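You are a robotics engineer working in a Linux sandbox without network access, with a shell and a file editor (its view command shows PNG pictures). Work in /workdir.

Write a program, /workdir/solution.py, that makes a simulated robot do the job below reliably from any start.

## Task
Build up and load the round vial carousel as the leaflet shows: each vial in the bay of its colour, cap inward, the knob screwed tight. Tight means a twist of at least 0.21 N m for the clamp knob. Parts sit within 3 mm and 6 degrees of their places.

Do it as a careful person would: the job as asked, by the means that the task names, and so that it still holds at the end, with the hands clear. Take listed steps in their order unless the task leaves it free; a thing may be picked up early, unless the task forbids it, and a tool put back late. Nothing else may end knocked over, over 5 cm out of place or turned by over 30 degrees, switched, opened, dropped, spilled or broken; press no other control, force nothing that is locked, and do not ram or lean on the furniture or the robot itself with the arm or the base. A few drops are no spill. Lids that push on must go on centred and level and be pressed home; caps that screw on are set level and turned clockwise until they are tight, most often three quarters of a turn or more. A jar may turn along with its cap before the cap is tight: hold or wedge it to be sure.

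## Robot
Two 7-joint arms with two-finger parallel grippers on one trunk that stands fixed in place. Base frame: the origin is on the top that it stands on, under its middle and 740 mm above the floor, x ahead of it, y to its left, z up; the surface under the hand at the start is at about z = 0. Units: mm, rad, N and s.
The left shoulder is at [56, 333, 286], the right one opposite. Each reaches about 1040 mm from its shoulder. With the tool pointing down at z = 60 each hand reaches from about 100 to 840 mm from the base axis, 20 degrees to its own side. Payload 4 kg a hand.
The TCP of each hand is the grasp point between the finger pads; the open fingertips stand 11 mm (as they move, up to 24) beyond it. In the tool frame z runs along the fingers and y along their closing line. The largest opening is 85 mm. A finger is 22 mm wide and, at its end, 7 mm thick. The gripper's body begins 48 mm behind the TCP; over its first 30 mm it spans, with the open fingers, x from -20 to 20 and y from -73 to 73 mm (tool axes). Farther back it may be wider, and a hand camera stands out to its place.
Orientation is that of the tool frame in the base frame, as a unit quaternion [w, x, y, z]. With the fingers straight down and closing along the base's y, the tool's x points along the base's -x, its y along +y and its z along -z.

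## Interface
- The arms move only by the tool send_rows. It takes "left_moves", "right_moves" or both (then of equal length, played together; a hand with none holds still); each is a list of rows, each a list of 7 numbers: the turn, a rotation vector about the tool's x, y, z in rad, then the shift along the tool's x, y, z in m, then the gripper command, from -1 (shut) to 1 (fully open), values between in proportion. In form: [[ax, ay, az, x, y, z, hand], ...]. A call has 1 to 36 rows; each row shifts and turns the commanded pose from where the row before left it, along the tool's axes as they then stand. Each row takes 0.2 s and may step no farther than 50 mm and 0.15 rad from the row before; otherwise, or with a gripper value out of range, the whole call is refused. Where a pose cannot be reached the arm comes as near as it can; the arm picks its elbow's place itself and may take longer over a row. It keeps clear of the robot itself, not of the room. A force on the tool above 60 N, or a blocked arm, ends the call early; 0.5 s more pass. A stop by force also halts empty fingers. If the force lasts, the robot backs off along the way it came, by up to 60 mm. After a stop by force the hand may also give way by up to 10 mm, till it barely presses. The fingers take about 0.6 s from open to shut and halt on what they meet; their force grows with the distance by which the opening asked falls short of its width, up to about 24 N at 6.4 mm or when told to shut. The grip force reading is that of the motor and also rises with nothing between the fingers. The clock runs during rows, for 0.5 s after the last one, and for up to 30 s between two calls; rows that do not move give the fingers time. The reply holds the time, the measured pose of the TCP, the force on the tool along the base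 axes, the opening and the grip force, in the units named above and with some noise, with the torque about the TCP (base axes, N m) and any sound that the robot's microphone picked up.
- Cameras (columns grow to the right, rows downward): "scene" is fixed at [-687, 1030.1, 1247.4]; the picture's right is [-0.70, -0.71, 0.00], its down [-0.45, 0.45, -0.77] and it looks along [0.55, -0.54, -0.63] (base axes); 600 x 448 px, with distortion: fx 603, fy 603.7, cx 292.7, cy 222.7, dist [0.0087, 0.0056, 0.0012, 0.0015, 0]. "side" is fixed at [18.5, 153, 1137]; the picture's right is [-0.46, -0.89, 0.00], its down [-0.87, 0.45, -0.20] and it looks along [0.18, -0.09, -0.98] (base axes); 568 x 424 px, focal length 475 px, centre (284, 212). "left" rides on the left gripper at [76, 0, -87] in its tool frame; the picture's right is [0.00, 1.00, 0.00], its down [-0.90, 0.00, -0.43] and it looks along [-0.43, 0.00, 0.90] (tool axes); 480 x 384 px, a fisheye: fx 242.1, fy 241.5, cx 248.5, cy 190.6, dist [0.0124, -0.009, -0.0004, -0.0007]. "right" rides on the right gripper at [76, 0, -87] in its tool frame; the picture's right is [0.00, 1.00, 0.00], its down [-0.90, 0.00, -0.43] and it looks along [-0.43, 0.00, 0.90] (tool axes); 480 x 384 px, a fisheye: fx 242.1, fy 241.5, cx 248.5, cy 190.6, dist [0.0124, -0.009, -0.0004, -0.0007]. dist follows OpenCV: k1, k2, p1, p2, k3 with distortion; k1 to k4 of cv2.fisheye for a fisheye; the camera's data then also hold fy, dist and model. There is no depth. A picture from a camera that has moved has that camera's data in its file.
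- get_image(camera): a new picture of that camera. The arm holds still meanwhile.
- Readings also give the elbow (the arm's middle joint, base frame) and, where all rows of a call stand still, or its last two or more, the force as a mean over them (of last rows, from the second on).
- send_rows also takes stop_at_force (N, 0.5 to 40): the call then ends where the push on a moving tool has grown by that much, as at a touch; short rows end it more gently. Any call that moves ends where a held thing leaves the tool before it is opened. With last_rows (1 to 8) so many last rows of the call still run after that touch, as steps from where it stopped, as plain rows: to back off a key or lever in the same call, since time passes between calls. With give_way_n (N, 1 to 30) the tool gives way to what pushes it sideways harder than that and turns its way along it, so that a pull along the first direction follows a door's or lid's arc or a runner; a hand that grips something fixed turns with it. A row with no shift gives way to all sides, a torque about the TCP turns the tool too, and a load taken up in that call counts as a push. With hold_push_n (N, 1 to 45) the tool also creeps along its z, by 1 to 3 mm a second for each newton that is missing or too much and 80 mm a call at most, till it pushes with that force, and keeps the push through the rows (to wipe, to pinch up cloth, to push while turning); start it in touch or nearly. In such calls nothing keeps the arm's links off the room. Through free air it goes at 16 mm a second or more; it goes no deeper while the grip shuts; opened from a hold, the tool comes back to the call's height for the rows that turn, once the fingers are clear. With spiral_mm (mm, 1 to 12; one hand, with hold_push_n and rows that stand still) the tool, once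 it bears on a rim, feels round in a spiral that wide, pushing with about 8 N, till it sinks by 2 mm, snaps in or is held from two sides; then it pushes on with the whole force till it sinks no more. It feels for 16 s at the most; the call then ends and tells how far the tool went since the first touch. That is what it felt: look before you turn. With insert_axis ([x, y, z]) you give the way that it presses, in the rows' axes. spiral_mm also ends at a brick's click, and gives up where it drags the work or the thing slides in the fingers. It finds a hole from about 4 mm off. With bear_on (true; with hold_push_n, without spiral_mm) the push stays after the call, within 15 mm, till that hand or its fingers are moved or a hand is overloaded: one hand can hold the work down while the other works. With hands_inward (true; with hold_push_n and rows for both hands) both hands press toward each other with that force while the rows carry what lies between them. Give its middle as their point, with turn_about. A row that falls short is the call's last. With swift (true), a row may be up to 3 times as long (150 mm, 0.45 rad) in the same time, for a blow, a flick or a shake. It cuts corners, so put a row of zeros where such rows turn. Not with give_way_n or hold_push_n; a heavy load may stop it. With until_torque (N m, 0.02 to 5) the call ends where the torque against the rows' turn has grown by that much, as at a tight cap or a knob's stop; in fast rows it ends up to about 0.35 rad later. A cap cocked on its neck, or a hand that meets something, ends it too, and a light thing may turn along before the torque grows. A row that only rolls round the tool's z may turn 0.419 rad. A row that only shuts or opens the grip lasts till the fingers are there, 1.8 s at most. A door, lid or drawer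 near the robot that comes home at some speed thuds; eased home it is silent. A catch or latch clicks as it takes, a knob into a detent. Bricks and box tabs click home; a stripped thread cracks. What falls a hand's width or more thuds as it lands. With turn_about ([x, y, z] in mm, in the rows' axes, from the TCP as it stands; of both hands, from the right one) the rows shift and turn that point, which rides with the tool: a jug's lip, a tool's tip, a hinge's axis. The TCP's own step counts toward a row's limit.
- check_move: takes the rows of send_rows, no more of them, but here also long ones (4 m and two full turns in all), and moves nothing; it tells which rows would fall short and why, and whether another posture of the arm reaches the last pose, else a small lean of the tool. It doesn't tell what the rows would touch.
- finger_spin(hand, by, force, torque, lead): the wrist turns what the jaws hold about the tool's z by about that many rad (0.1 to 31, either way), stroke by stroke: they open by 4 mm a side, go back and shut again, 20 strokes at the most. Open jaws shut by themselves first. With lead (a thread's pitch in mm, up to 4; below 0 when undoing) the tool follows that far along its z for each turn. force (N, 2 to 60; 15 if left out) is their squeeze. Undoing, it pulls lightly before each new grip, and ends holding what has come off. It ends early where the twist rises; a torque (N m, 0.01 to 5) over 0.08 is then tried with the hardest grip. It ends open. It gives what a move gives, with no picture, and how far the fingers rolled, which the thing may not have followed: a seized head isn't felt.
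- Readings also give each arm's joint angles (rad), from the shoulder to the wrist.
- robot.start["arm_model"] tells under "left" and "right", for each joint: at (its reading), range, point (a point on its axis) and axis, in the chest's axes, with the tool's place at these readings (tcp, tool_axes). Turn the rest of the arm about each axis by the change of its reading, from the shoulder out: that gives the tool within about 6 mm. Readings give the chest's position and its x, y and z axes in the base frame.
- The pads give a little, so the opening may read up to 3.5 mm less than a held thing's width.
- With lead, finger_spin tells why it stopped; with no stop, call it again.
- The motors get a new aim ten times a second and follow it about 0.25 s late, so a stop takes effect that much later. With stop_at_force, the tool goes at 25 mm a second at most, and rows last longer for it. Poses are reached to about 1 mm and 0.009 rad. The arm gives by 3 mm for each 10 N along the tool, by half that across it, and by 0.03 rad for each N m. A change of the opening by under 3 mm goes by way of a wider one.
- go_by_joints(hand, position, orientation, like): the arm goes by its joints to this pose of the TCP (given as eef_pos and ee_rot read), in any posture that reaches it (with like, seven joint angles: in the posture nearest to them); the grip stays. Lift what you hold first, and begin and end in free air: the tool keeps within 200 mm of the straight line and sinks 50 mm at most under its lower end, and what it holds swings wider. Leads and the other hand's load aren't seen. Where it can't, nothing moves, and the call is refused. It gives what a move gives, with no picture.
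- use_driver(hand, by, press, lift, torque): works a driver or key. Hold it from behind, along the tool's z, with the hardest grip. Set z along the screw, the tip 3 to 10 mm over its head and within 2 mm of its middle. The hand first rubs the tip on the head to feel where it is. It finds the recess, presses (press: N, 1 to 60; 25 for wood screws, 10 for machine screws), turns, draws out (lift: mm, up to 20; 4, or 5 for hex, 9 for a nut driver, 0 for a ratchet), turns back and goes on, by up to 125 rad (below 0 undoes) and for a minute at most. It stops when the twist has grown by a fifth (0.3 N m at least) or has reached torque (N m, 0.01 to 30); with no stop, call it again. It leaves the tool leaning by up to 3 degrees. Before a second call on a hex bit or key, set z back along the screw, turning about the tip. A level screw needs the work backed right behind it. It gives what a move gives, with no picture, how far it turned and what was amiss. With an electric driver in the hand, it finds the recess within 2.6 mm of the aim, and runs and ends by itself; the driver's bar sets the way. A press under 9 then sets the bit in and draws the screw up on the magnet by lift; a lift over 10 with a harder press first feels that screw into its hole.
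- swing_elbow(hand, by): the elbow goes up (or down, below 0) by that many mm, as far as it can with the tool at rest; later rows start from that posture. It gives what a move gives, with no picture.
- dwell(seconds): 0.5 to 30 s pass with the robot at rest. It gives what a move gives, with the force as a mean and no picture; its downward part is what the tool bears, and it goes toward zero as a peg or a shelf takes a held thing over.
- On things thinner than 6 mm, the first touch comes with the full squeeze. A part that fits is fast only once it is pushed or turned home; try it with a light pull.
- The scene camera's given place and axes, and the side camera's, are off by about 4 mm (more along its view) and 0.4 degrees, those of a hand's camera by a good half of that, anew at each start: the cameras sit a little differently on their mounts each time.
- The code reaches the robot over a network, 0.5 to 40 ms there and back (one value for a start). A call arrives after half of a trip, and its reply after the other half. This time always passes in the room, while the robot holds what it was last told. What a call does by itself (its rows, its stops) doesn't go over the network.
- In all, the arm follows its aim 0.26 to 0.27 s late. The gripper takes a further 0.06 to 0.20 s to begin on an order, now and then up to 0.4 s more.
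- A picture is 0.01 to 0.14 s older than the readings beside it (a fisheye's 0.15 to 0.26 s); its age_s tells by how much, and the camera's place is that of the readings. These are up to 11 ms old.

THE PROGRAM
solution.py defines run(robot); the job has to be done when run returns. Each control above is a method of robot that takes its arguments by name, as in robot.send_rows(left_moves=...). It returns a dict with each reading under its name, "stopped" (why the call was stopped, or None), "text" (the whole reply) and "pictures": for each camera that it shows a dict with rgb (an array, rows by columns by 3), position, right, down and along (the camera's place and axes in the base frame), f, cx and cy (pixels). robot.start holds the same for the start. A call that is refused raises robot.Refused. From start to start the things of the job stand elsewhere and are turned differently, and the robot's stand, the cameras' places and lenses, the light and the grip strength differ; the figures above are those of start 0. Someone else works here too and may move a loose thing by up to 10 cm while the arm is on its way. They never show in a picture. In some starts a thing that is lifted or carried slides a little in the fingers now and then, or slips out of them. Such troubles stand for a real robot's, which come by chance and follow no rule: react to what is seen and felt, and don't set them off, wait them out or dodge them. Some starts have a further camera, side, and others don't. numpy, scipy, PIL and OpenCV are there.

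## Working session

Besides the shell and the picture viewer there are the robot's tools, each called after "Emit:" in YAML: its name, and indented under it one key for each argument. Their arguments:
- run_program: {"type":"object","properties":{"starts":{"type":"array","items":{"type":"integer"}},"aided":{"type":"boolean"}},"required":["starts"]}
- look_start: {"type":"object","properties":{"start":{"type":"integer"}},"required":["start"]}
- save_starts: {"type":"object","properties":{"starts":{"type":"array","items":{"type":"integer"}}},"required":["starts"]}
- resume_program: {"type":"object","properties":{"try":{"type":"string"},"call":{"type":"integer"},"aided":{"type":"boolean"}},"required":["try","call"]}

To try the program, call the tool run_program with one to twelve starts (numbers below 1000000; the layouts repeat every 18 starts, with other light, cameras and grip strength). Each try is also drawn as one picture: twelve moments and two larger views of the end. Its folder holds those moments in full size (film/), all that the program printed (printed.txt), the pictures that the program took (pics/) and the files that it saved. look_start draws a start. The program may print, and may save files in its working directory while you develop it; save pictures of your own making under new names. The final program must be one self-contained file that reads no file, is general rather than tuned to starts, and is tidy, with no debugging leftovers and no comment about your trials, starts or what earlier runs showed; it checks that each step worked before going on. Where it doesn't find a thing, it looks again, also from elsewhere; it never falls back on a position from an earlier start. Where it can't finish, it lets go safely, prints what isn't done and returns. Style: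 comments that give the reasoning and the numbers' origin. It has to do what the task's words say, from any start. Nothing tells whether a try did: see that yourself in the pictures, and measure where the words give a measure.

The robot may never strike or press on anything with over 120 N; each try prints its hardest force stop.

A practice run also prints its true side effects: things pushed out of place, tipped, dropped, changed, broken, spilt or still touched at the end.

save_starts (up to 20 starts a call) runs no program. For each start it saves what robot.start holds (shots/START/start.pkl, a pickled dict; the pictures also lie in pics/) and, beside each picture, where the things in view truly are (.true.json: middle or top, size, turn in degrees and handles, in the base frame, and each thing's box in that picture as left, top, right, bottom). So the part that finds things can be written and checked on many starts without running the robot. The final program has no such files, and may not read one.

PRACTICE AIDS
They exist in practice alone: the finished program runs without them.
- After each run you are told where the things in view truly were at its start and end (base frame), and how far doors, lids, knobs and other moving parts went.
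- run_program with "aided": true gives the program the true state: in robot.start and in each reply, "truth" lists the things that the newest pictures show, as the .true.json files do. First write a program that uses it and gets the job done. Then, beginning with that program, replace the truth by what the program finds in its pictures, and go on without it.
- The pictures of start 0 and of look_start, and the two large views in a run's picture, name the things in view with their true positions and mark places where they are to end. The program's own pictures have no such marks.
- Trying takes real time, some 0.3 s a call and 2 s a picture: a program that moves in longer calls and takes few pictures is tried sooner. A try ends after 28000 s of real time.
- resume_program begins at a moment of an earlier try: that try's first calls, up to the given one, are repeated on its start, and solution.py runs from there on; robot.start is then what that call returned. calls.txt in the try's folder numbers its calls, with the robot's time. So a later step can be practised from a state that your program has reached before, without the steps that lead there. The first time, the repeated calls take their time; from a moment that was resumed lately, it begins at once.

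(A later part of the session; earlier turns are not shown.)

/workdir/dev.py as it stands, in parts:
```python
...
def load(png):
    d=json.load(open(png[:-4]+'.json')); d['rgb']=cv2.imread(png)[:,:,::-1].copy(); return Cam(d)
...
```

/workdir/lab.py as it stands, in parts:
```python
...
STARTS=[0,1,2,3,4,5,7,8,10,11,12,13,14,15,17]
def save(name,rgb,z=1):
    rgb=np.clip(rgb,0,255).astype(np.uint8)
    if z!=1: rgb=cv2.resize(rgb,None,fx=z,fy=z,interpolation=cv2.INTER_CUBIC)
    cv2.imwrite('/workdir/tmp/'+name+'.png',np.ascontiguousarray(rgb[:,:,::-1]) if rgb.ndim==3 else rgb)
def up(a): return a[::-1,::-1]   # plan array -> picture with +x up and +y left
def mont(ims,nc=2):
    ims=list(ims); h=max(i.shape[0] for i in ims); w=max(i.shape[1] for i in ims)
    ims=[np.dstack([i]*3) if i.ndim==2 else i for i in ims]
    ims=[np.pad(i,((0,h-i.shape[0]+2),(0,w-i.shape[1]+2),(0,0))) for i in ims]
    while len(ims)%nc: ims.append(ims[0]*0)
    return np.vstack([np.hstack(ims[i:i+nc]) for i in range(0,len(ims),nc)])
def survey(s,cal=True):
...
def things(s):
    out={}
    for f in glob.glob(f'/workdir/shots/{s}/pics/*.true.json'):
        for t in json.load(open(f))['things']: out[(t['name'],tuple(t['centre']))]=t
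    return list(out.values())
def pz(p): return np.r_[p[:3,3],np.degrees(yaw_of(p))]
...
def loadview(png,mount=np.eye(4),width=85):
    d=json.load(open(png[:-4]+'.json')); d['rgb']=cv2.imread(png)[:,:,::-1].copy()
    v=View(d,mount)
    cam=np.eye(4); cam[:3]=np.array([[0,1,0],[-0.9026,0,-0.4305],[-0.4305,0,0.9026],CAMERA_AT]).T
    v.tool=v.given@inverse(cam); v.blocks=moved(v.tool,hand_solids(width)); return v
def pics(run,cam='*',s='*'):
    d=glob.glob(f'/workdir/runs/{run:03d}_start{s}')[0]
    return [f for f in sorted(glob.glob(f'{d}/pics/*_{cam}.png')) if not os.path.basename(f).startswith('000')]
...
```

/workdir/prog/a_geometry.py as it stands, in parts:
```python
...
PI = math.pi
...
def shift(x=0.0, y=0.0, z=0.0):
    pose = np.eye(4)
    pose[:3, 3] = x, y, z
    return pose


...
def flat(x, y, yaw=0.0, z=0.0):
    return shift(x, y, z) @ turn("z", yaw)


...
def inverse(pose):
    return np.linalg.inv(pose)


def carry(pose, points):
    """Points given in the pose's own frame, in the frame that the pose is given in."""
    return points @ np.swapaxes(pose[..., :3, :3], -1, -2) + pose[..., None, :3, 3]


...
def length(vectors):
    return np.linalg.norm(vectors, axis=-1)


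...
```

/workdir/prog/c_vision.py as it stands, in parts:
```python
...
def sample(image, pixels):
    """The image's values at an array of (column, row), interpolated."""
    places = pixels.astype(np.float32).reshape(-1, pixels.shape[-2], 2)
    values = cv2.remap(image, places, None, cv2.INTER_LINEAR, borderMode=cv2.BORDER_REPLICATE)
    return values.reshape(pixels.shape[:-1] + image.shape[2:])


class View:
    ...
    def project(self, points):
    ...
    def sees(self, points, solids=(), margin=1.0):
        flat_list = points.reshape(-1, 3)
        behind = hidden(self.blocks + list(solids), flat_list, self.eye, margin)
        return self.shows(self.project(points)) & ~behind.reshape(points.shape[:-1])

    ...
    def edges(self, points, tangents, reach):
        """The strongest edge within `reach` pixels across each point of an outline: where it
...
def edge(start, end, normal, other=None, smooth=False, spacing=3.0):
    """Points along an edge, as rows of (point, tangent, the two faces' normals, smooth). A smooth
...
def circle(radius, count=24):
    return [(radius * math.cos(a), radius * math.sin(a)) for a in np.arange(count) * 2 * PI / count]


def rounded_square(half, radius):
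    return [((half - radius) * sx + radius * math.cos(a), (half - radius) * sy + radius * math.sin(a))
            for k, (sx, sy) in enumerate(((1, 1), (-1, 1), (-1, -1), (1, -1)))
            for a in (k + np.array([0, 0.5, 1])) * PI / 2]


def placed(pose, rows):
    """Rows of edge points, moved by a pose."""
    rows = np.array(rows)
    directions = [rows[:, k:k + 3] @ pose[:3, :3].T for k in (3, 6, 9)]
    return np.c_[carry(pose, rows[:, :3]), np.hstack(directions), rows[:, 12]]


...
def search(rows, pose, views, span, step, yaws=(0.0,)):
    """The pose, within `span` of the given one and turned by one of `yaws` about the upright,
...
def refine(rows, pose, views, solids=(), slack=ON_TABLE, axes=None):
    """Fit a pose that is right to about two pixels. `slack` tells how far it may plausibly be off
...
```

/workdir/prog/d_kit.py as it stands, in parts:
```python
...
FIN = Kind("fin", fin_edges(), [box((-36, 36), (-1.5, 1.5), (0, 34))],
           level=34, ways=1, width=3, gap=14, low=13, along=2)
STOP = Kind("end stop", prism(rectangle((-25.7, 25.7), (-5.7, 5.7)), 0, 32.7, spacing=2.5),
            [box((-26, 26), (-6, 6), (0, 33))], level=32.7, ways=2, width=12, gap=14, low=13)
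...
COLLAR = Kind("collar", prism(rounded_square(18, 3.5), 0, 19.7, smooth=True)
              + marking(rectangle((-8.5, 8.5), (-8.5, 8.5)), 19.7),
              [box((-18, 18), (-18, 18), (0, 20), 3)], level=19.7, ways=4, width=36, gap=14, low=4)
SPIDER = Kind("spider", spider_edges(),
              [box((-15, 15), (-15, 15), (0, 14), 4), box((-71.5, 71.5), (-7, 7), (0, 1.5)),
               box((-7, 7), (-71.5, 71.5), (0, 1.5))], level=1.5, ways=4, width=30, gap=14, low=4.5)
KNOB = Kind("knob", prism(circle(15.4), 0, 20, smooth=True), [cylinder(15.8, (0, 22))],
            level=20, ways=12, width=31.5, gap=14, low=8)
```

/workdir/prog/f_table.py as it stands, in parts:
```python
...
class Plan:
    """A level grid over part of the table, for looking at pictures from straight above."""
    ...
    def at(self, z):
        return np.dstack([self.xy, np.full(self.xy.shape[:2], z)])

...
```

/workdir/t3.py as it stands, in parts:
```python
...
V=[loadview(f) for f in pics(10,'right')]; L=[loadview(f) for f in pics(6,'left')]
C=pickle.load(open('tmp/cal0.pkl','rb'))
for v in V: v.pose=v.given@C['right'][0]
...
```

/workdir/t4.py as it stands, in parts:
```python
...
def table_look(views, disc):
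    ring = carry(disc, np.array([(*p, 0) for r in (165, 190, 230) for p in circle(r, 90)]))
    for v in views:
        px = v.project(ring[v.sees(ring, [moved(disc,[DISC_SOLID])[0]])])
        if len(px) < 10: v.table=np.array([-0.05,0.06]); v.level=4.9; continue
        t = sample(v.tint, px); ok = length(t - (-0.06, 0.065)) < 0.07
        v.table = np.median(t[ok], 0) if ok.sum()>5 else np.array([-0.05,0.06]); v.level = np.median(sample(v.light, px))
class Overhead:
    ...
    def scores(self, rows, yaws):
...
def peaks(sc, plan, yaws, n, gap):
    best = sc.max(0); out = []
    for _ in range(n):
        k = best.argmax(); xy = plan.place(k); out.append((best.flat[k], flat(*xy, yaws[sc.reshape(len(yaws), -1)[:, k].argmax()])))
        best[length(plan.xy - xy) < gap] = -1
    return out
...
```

```bash
cd /workdir; cat > t5.py <<'EOF'
from t4 import *
from multiprocessing import Pool
def look(views, pts):
    num=0; den=1e-9
    for v in views:
        sight=v.eye-pts; far=length(sight); w=np.minimum((v.focal[0]/far)**2*sight[:,2]/far,1)**2*v.sees(pts); px=v.project(pts)
        num=num+(np.c_[sample(v.tint,px)-v.table,sample(v.light,px)-v.level]*w[:,None]).sum(0); den+=w.sum()
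    return num/den
def bare(views, pts):
    ok=np.zeros(len(pts),bool)
    for v in views:
        px=v.project(pts); ok|=v.sees(pts)&(length(sample(v.tint,px)-v.table)<0.05)&(np.abs(sample(v.light,px)-v.level+0.15)<0.55)&(length(pts-v.eye)<520)
    return ok.mean()
INS={'end stop':[(x,y,32.7) for x in range(-20,21,5) for y in (-2,0,2)],'collar':[(*p,19.7) for p in rounded_square(13,1)]+[(*p,19.7) for p in circle(13,4)],'spider':[(*p,1.5) for r in (35,45,55,65) for p in circle(r,4)],'knob':[(*p,21) for r in (4,9) for p in circle(r,8)]}
OUT={'end stop':[(x,y,0) for x in range(-30,31,6) for y in (-15,15)]+[(x,y,0) for x in (-35,35) for y in (-8,0,8)],'collar':[(*p,0) for p in circle(32,20)],'spider':[(a*r,b*r,0) for r in (28,36,44) for a in (1,-1) for b in (1,-1)],'knob':[(*p,0) for p in circle(25,20)]}
def job(s):
    V,disc,d=survey(s); views=V['left']+V['right']; table_look(views,disc); x,y=disc[:2,3]
    plan=Plan((0,700),(y-480,y+380),2.0); out=[]
    T=[np.array(t['centre'][:2]) for t in things(s) if t['name']=='end stop']
    for kind,n,ny in ((STOP,14,30),(COLLAR,5,12),(SPIDER,3,30),(KNOB,10,1)):
        o=Overhead(views,plan,kind.level)
        yaws=np.arange(ny)*2*PI/kind.ways/ny; sc=o.scores(kind.edges,yaws)
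        sc[:,length(plan.xy-disc[:2,3])<150]=-1
        for v,p in peaks(sc,plan,yaws,n,25):
            near=sorted(views,key=lambda w:length(w.eye-p[:3,3])+1000*(not w.sees(p[None,:3,3])[0]))[:4]
            p2,share,cnt=refine(kind.edges,p,near)
            ok=kind is STOP and min(length(q-p2[:2,3]) for q in T)<4
            out.append((s,kind.name,ok,p2[0,3],p2[1,3]-y,v,share,*look(views,carry(p2,np.array(INS[kind.name],float))),bare(views,carry(p2,np.array(OUT[kind.name],float))),bare(views,carry(p2,np.array(INS[kind.name],float)))))
    return out
if __name__=='__main__':
    R=sum(Pool(2).map(job,STARTS),[]); pickle.dump(R,open('tmp/cands.pkl','wb'))
EOF
time python3 t5.py; cat > t6.py <<'EOF'
import pickle,numpy as np
np.set_printoptions(precision=2,suppress=True,linewidth=160)
R=pickle.load(open('tmp/cands.pkl','rb'))
A=np.array([r[5:] for r in R if r[2]]); print(len(A),'stops\n',A.min(0),'\n',A.max(0))
for r in R:
    if r[1]=='end stop' and not r[2] and r[9]>-0.6 and r[10]>0.5 and r[5]>0.4: print(r[0],np.array(r[3:]))
for name in ('collar','spider','knob'):
    print(name); T=[];F=[]
    for s in sorted({r[0] for r in R}):
        c=sorted([r for r in R if r[0]==s and r[1]==name],key=lambda r:-(r[5]+r[6]+r[10]))
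        T.append(c[0][3:]); F.append(c[1][3:])
    T=np.array(T);F=np.array(F); print(np.round(T[:,:2]).astype(int).tolist()); print(T.min(0)[2:],T.max(0)[2:]); print(F.min(0)[2:],F.max(0)[2:], np.sort(T[:,2]+T[:,3]+T[:,7])[:3],np.sort(F[:,2]+F[:,3]+F[:,7])[-3:])
EOF
python3 t6.py
```

```text
60 stops
 [ 0.51  0.41  0.1  -0.07  0.03  0.61  0.  ] 
 [ 0.71  0.82  0.12 -0.06  0.46  1.    0.33]
0 [ 452.   -433.91    0.56    0.45    0.16   -0.15    0.01    0.64    0.  ]
0 [ 674.69 -349.58    0.5     0.22    0.1    -0.1     0.33    0.61    0.  ]
0 [ 621.48 -349.72    0.48    0.21    0.1    -0.1     0.33    0.61    0.  ]
0 [ 547.67 -348.47    0.46    0.18    0.1    -0.11    0.44    0.57    0.37]
1 [ 450.22 -455.43    0.61    0.54    0.17   -0.15   -0.05    0.54    0.  ]
1 [ 449.23 -432.41    0.57    0.52    0.16   -0.15   -0.07    0.64    0.  ]
1 [ 674.7  -351.67    0.49    0.29    0.09   -0.1     0.2     0.61    0.  ]
1 [ 554.77 -347.      0.46    0.24    0.1    -0.1     0.33    0.75    0.11]
1 [ 630.77 -351.25    0.46    0.22    0.09   -0.09    0.23    0.61    0.  ]
2 [ 450.89 -456.38    0.55    0.52    0.17   -0.16   -0.04    0.54    0.  ]
2 [ 673.51 -351.76    0.5     0.24    0.1    -0.1     0.29    0.61    0.  ]
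2 [ 449.86 -435.57    0.49    0.41    0.16   -0.16   -0.      0.64    0.  ]
2 [  26.16 -365.78    0.49    0.22    0.09   -0.1     0.48    0.89    0.3 ]
2 [ 550.21 -349.93    0.48    0.15    0.11   -0.11    0.41    0.61    0.19]
2 [ 632.88 -351.56    0.47    0.19    0.1    -0.11    0.32    0.61    0.  ]
3 [ 676.91 -347.59    0.5     0.19    0.1    -0.1     0.21    0.61    0.  ]
3 [462.82 334.32   0.47   0.23   0.01  -0.01  -0.18   0.57   1.  ]
3 [ 619.49 -347.69    0.47    0.17    0.1    -0.1     0.25    0.61    0.  ]
3 [  25.32 -357.12    0.47    0.18    0.08   -0.1     0.33    0.57    0.  ]
3 [ 450.82 -431.26    0.46    0.4     0.16   -0.15   -0.14    0.64    0.  ]
4 [ 669.83 -346.47    0.49    0.15    0.09   -0.1     0.32    0.79    0.07]
4 [ 636.67 -346.32    0.47    0.19    0.1    -0.1     0.32    0.93    0.  ]
4 [ 449.44 -434.      0.46    0.41    0.15   -0.15   -0.02    0.64    0.  ]
4 [ 544.01 -349.65    0.45    0.24    0.11   -0.11    0.45    0.61    0.11]
5 [ 449.24 -432.35    0.52    0.42    0.16   -0.15   -0.02    0.64    0.  ]
5 [ 670.29 -349.26    0.49    0.19    0.11   -0.11    0.26    0.61    0.  ]
5 [ 539.34 -348.32    0.47    0.24    0.11   -0.11    0.43    0.61    0.22]
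5 [ 638.48 -349.31    0.47    0.18    0.11   -0.11    0.26    0.61    0.  ]
5 [ 516.12 -348.29    0.45    0.18    0.11   -0.11    0.43    0.61    0.78]
7 [ 674.2  -349.82    0.49    0.2     0.09   -0.1     0.28    0.61    0.  ]
7 [ 548.22 -348.17    0.48    0.21    0.11   -0.11    0.44    0.61    0.15]
7 [ 631.96 -349.49    0.47    0.21    0.1    -0.1     0.32    0.61    0.  ]
7 [459.5  332.17   0.47   0.25   0.     0.    -0.18   0.54   1.  ]
7 [  30.58 -360.74    0.47    0.16    0.09   -0.1     0.47    0.89    0.44]
8 [461.15 332.73   0.5    0.33   0.    -0.01  -0.13   0.54   1.  ]
8 [ 676.5  -348.83    0.47    0.18    0.09   -0.1     0.3     0.61    0.  ]
8 [ 451.04 -432.77    0.46    0.39    0.16   -0.15   -0.06    0.64    0.  ]
8 [ 639.5  -345.11    0.46    0.16    0.1    -0.1     0.33    0.61    0.  ]
10 [ 450.38 -434.04    0.53    0.45    0.16   -0.14   -0.05    0.64    0.  ]
10 [ 673.9  -351.33    0.49    0.23    0.1    -0.1     0.27    0.61    0.  ]
10 [  18.52 -364.59    0.48    0.31    0.09   -0.09    0.42    0.89    0.  ]
10 [ 557.17 -351.4     0.47    0.25    0.11   -0.1     0.32    0.61    0.  ]
10 [462.19 331.75   0.47   0.28  -0.01   0.    -0.12   0.57   1.  ]
11 [ 451.07 -435.11    0.56    0.43    0.16   -0.16   -0.08    0.61    0.  ]
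11 [ 677.14 -348.35    0.48    0.2     0.1    -0.1     0.22    0.61    0.  ]
11 [  23.96 -361.74    0.47    0.2     0.1    -0.12    0.28    0.86    0.22]
11 [ 612.72 -344.59    0.47    0.16    0.1    -0.11    0.27    0.68    0.  ]
11 [ 643.78 -344.63    0.46    0.15    0.09   -0.1     0.18    0.61    0.19]
12 [499.86  28.28   0.51   0.29   0.02  -0.01  -0.37   0.57   1.  ]
12 [ 436.01 -293.27    0.49    0.35    0.13   -0.07    0.19    0.89    0.  ]
12 [501.08 -14.08   0.48   0.31   0.02  -0.02  -0.37   0.54   1.  ]
12 [ 478.85 -257.66    0.48    0.33    0.15   -0.09    0.1     0.57    0.  ]
13 [ 453.37 -431.61    0.49    0.41    0.16   -0.15   -0.13    0.64    0.  ]
13 [ 677.99 -348.73    0.48    0.2     0.1    -0.11    0.3     0.61    0.  ]
13 [ 629.08 -348.66    0.46    0.17    0.11   -0.11    0.29    0.61    0.  ]
14 [ 452.87 -433.52    0.54    0.45    0.16   -0.15    0.02    0.64    0.  ]
14 [ 675.56 -347.75    0.5     0.2     0.09   -0.1     0.37    0.61    0.  ]
14 [501.29  13.66   0.49   0.39   0.02  -0.02  -0.3    0.54   1.  ]
14 [ 632.71 -347.74    0.47    0.16    0.1    -0.1     0.34    0.61    0.  ]
15 [ 450.05 -433.59    0.5     0.37    0.17   -0.16   -0.      0.64    0.  ]
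15 [ 676.14 -348.16    0.49    0.22    0.1    -0.11    0.34    0.61    0.  ]
15 [ 621.44 -344.58    0.47    0.16    0.1    -0.11    0.37    0.61    0.  ]
15 [  28.58 -360.46    0.47    0.17    0.1    -0.11    0.44    0.86    0.3 ]
17 [ 451.46 -430.47    0.51    0.44    0.16   -0.15   -0.06    0.64    0.  ]
17 [ 675.88 -348.24    0.48    0.21    0.1    -0.1     0.3     0.61    0.  ]
17 [ 646.5  -344.41    0.46    0.16    0.09   -0.1     0.29    0.61    0.07]
collar
[[201, -188], [241, -254], [240, -192], [163, -232], [160, -148], [156, -52], [194, -340], [115, -167], [207, -224], [96, -178], [355, -217], [112, 41], [157, -53], [65, -2], [157, 133]]
[ 0.55  0.55  0.13 -0.13 -0.15  0.7   0.  ] [ 0.65  0.91  0.18 -0.07  0.34  1.    0.  ]
[ 0.29  0.23  0.03 -0.1  -0.83  0.6   0.  ] [ 0.47  0.4   0.23  0.07 -0.04  0.85  0.69] [2.18 2.2  2.21] [1.48 1.5  1.51]
spider
[[572, -268], [478, -266], [484, -290], [482, -280], [522, -279], [477, -266], [478, -273], [478, -267], [485, -269], [478, -266], [483, -303], [554, -290], [473, -282], [478, -266], [556, -298]]
[ 0.44  0.45  0.14 -0.12  0.07  1.    0.  ] [ 0.59  0.9   0.17 -0.09  0.19  1.    0.  ]
[ 0.28  0.18 -0.11 -0.09 -0.53  0.    0.5 ] [0.33 0.32 0.2  0.14 0.08 0.92 1.  ] [1.89 2.14 2.15] [1.11 1.27 1.46]
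knob
[[157, -51], [132, -212], [112, 22], [148, -400], [160, 14], [65, -131], [104, 18], [314, -191], [144, -70], [251, -188], [81, -33], [309, -200], [228, -182], [161, -143], [417, -279]]
[ 0.5   0.49  0.12 -0.1  -0.98  0.85  0.  ] [ 0.6   0.88  0.13 -0.08 -0.48  1.    0.  ]
[ 0.32  0.28  0.12 -0.11 -0.68  0.7   0.  ] [ 0.45  0.4   0.17 -0.05  0.32  0.9   0.  ] [2.02 2.03 2.09] [1.63 1.64 1.65]
real	0m35.646s
user	1m5.828s
sys	0m0.868s
```

```bash
cd /workdir; cat > t7.py <<'EOF'
from lab import *
C=pickle.load(open('tmp/cal0.pkl','rb'))
L=[loadview(f,C['left'][0]) for f in pics(6,'left')][:5]; V,disc,d=survey(0); L+=V['left']
P=flat(351,359.5,np.radians(-90.72))
fins=np.vstack([placed(shift(0,(k-3.5)*34,5),FIN.edges[FIN.edges[:,2]>15]) for k in range(8)])
p,sh,n=refine(fins,P,L[:5],slack=(3,3,3,0,0,.1)); print(pz(p),sh,n); P=p.copy(); P[2,3]=0
for name,f in (('side+',lambda a,z:edge((a,-130,z),(a,130,z),(0,0,1))),('side-',lambda a,z:edge((-a,-130,z),(-a,130,z),(0,0,1))),('end+',lambda a,z:edge((-38,a+94,z),(38,a+94,z),(0,0,1))),('end-',lambda a,z:edge((-38,-a-94,z),(38,-a-94,z),(0,0,1)))):
    out=[]
    for z in np.arange(9,20,1.0):
        for a in np.arange(38,48,0.5):
            r=np.array(f(a,z)); out.append((search(r,P,L,0,0.5)[1],a,z))
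    print(name,np.array(sorted(out)[-3:]).tolist())
R=[loadview(f,C['right'][0]) for f in pics(10,'right')][8:10]
plan=Plan((130,370),(-300,-160),0.4)
save('a',mont([up(sample(v.image,v.project(plan.at(z))))*1.6 for v,z in ((R[0],20),(R[1],20))]+[up(sample(v.image,v.project(Plan((200,440),(290,430),0.4).at(15))))*1.6 for v in (L[3],L[4])],4))
EOF
python3 t7.py
```

```text
[350.7  358.65  -0.39 -90.96] 0.8392715756136183 2526
side+ [[0.49586878681285257, 45.0, 15.0], [0.4965531548203194, 45.5, 16.0], [0.49883910456041, 43.0, 13.0]]
side- [[0.49630090055276843, 42.5, 16.0], [0.4977663598704272, 42.5, 15.0], [0.4995293533925407, 43.0, 14.0]]
end+ [[0.5618078983151276, 46.5, 11.0], [0.5664832107511071, 45.5, 13.0], [0.5675381495502476, 46.0, 12.0]]
end- [[0.516397935754385, 42.0, 18.0], [0.5176775843684364, 41.5, 19.0], [0.5179746533473945, 41.0, 19.0]]
```

View /workdir/tmp/a.png

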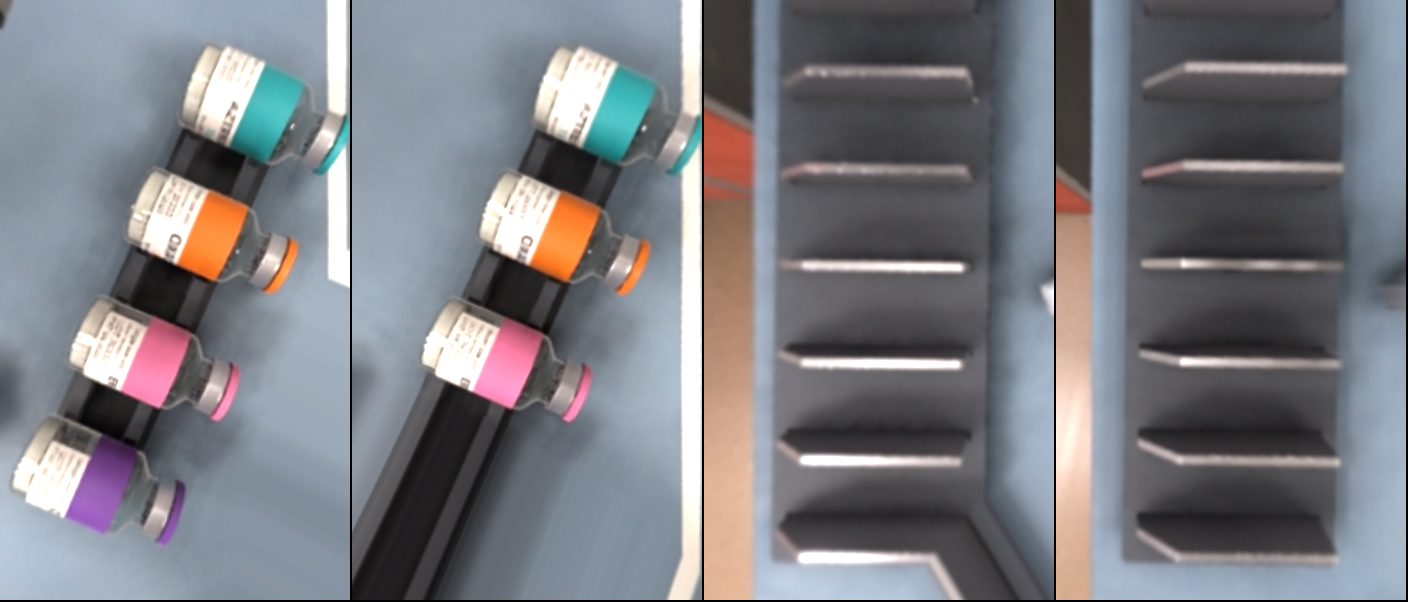

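```bash
cd /workdir; cat > t7.py <<'EOF'
from lab import *
res={}
for s in (0,2,3,5,11,13):
    V,disc,d=survey(s); L=V['left']; F=sorted([t['centre'] for t in things(s) if t['name']=='bay fin']); a,b=np.array(F[0]),np.array(F[-1])
    P=flat(*((a+b)/2)[:2],math.atan2(*(b-a)[1::-1])-PI/2)
    fins=np.vstack([placed(shift(0,(k-3.5)*34,5),FIN.edges[FIN.edges[:,2]>15]) for k in range(8)])
    P,sh,n=refine(fins,P,L[:3])
    out=[]
    for name,rows in (('side+',edge((43,-130,14),(43,130,14),(0,0,1))),('side-',edge((-43,-130,14),(-43,130,14),(0,0,1))),('end+',edge((-38,137,14),(38,137,14),(0,0,1))),('end-',edge((-38,-137,14),(38,-137,14),(0,0,1)))):
        rows=np.array(rows); rows[:,6:9]=(np.sign(rows[0,0]),0,0) if 'side' in name else (0,np.sign(rows[0,1]),0)
        p,sh,n=refine(rows,P,L,slack=(3,3,3,0,0,0),axes=P); out.append((inverse(P)@p)[:3,3])
    print(s,*out)
    # leaflet
    views=V['left']+V['right']; x,y=disc[:2,3]
    if s in(0,5,11):
        plan=Plan((500,760),(y-260,y+360),1.0); pts=plan.at(0); 
        for v in (V['left'][1],V['right'][1]): res[len(res)]=up(sample(v.image,v.project(pts)))
save('a',mont(res.values(),2))
EOF
python3 t7.py
```

```text
0 [2.05 0.08 0.6 ] [2.82 0.1  7.33] [-0.03  0.89  0.5 ] [-0.07 -0.4   2.08]
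2 [ 0.25 -0.04  0.04] [-0.98  0.21 -1.79] [ 0.08  2.36 -6.23] [-0.04 -0.61 -4.25]
3 [-0.45 -0.06 -0.67] [ 0.18 -0.    0.39] [ 0.04  1.65 -2.16] [-0.   -1.47 -1.69]
5 [-0.17 -0.04 -1.26] [ 0.19 -0.02 -1.06] [-0.01  2.47 -7.65] [-0.15 -0.63  1.24]
11 [1.65 0.12 0.71] [-0.25  1.08  1.58] [ 0.01  4.29 -9.62] [ 0.01 -0.44 -3.23]
13 [-1.17 -0.04 -0.83] [-0.68 -0.01  0.18] [ 0.01  2.5  -7.26] [ 0.   -1.67 -1.31]
```

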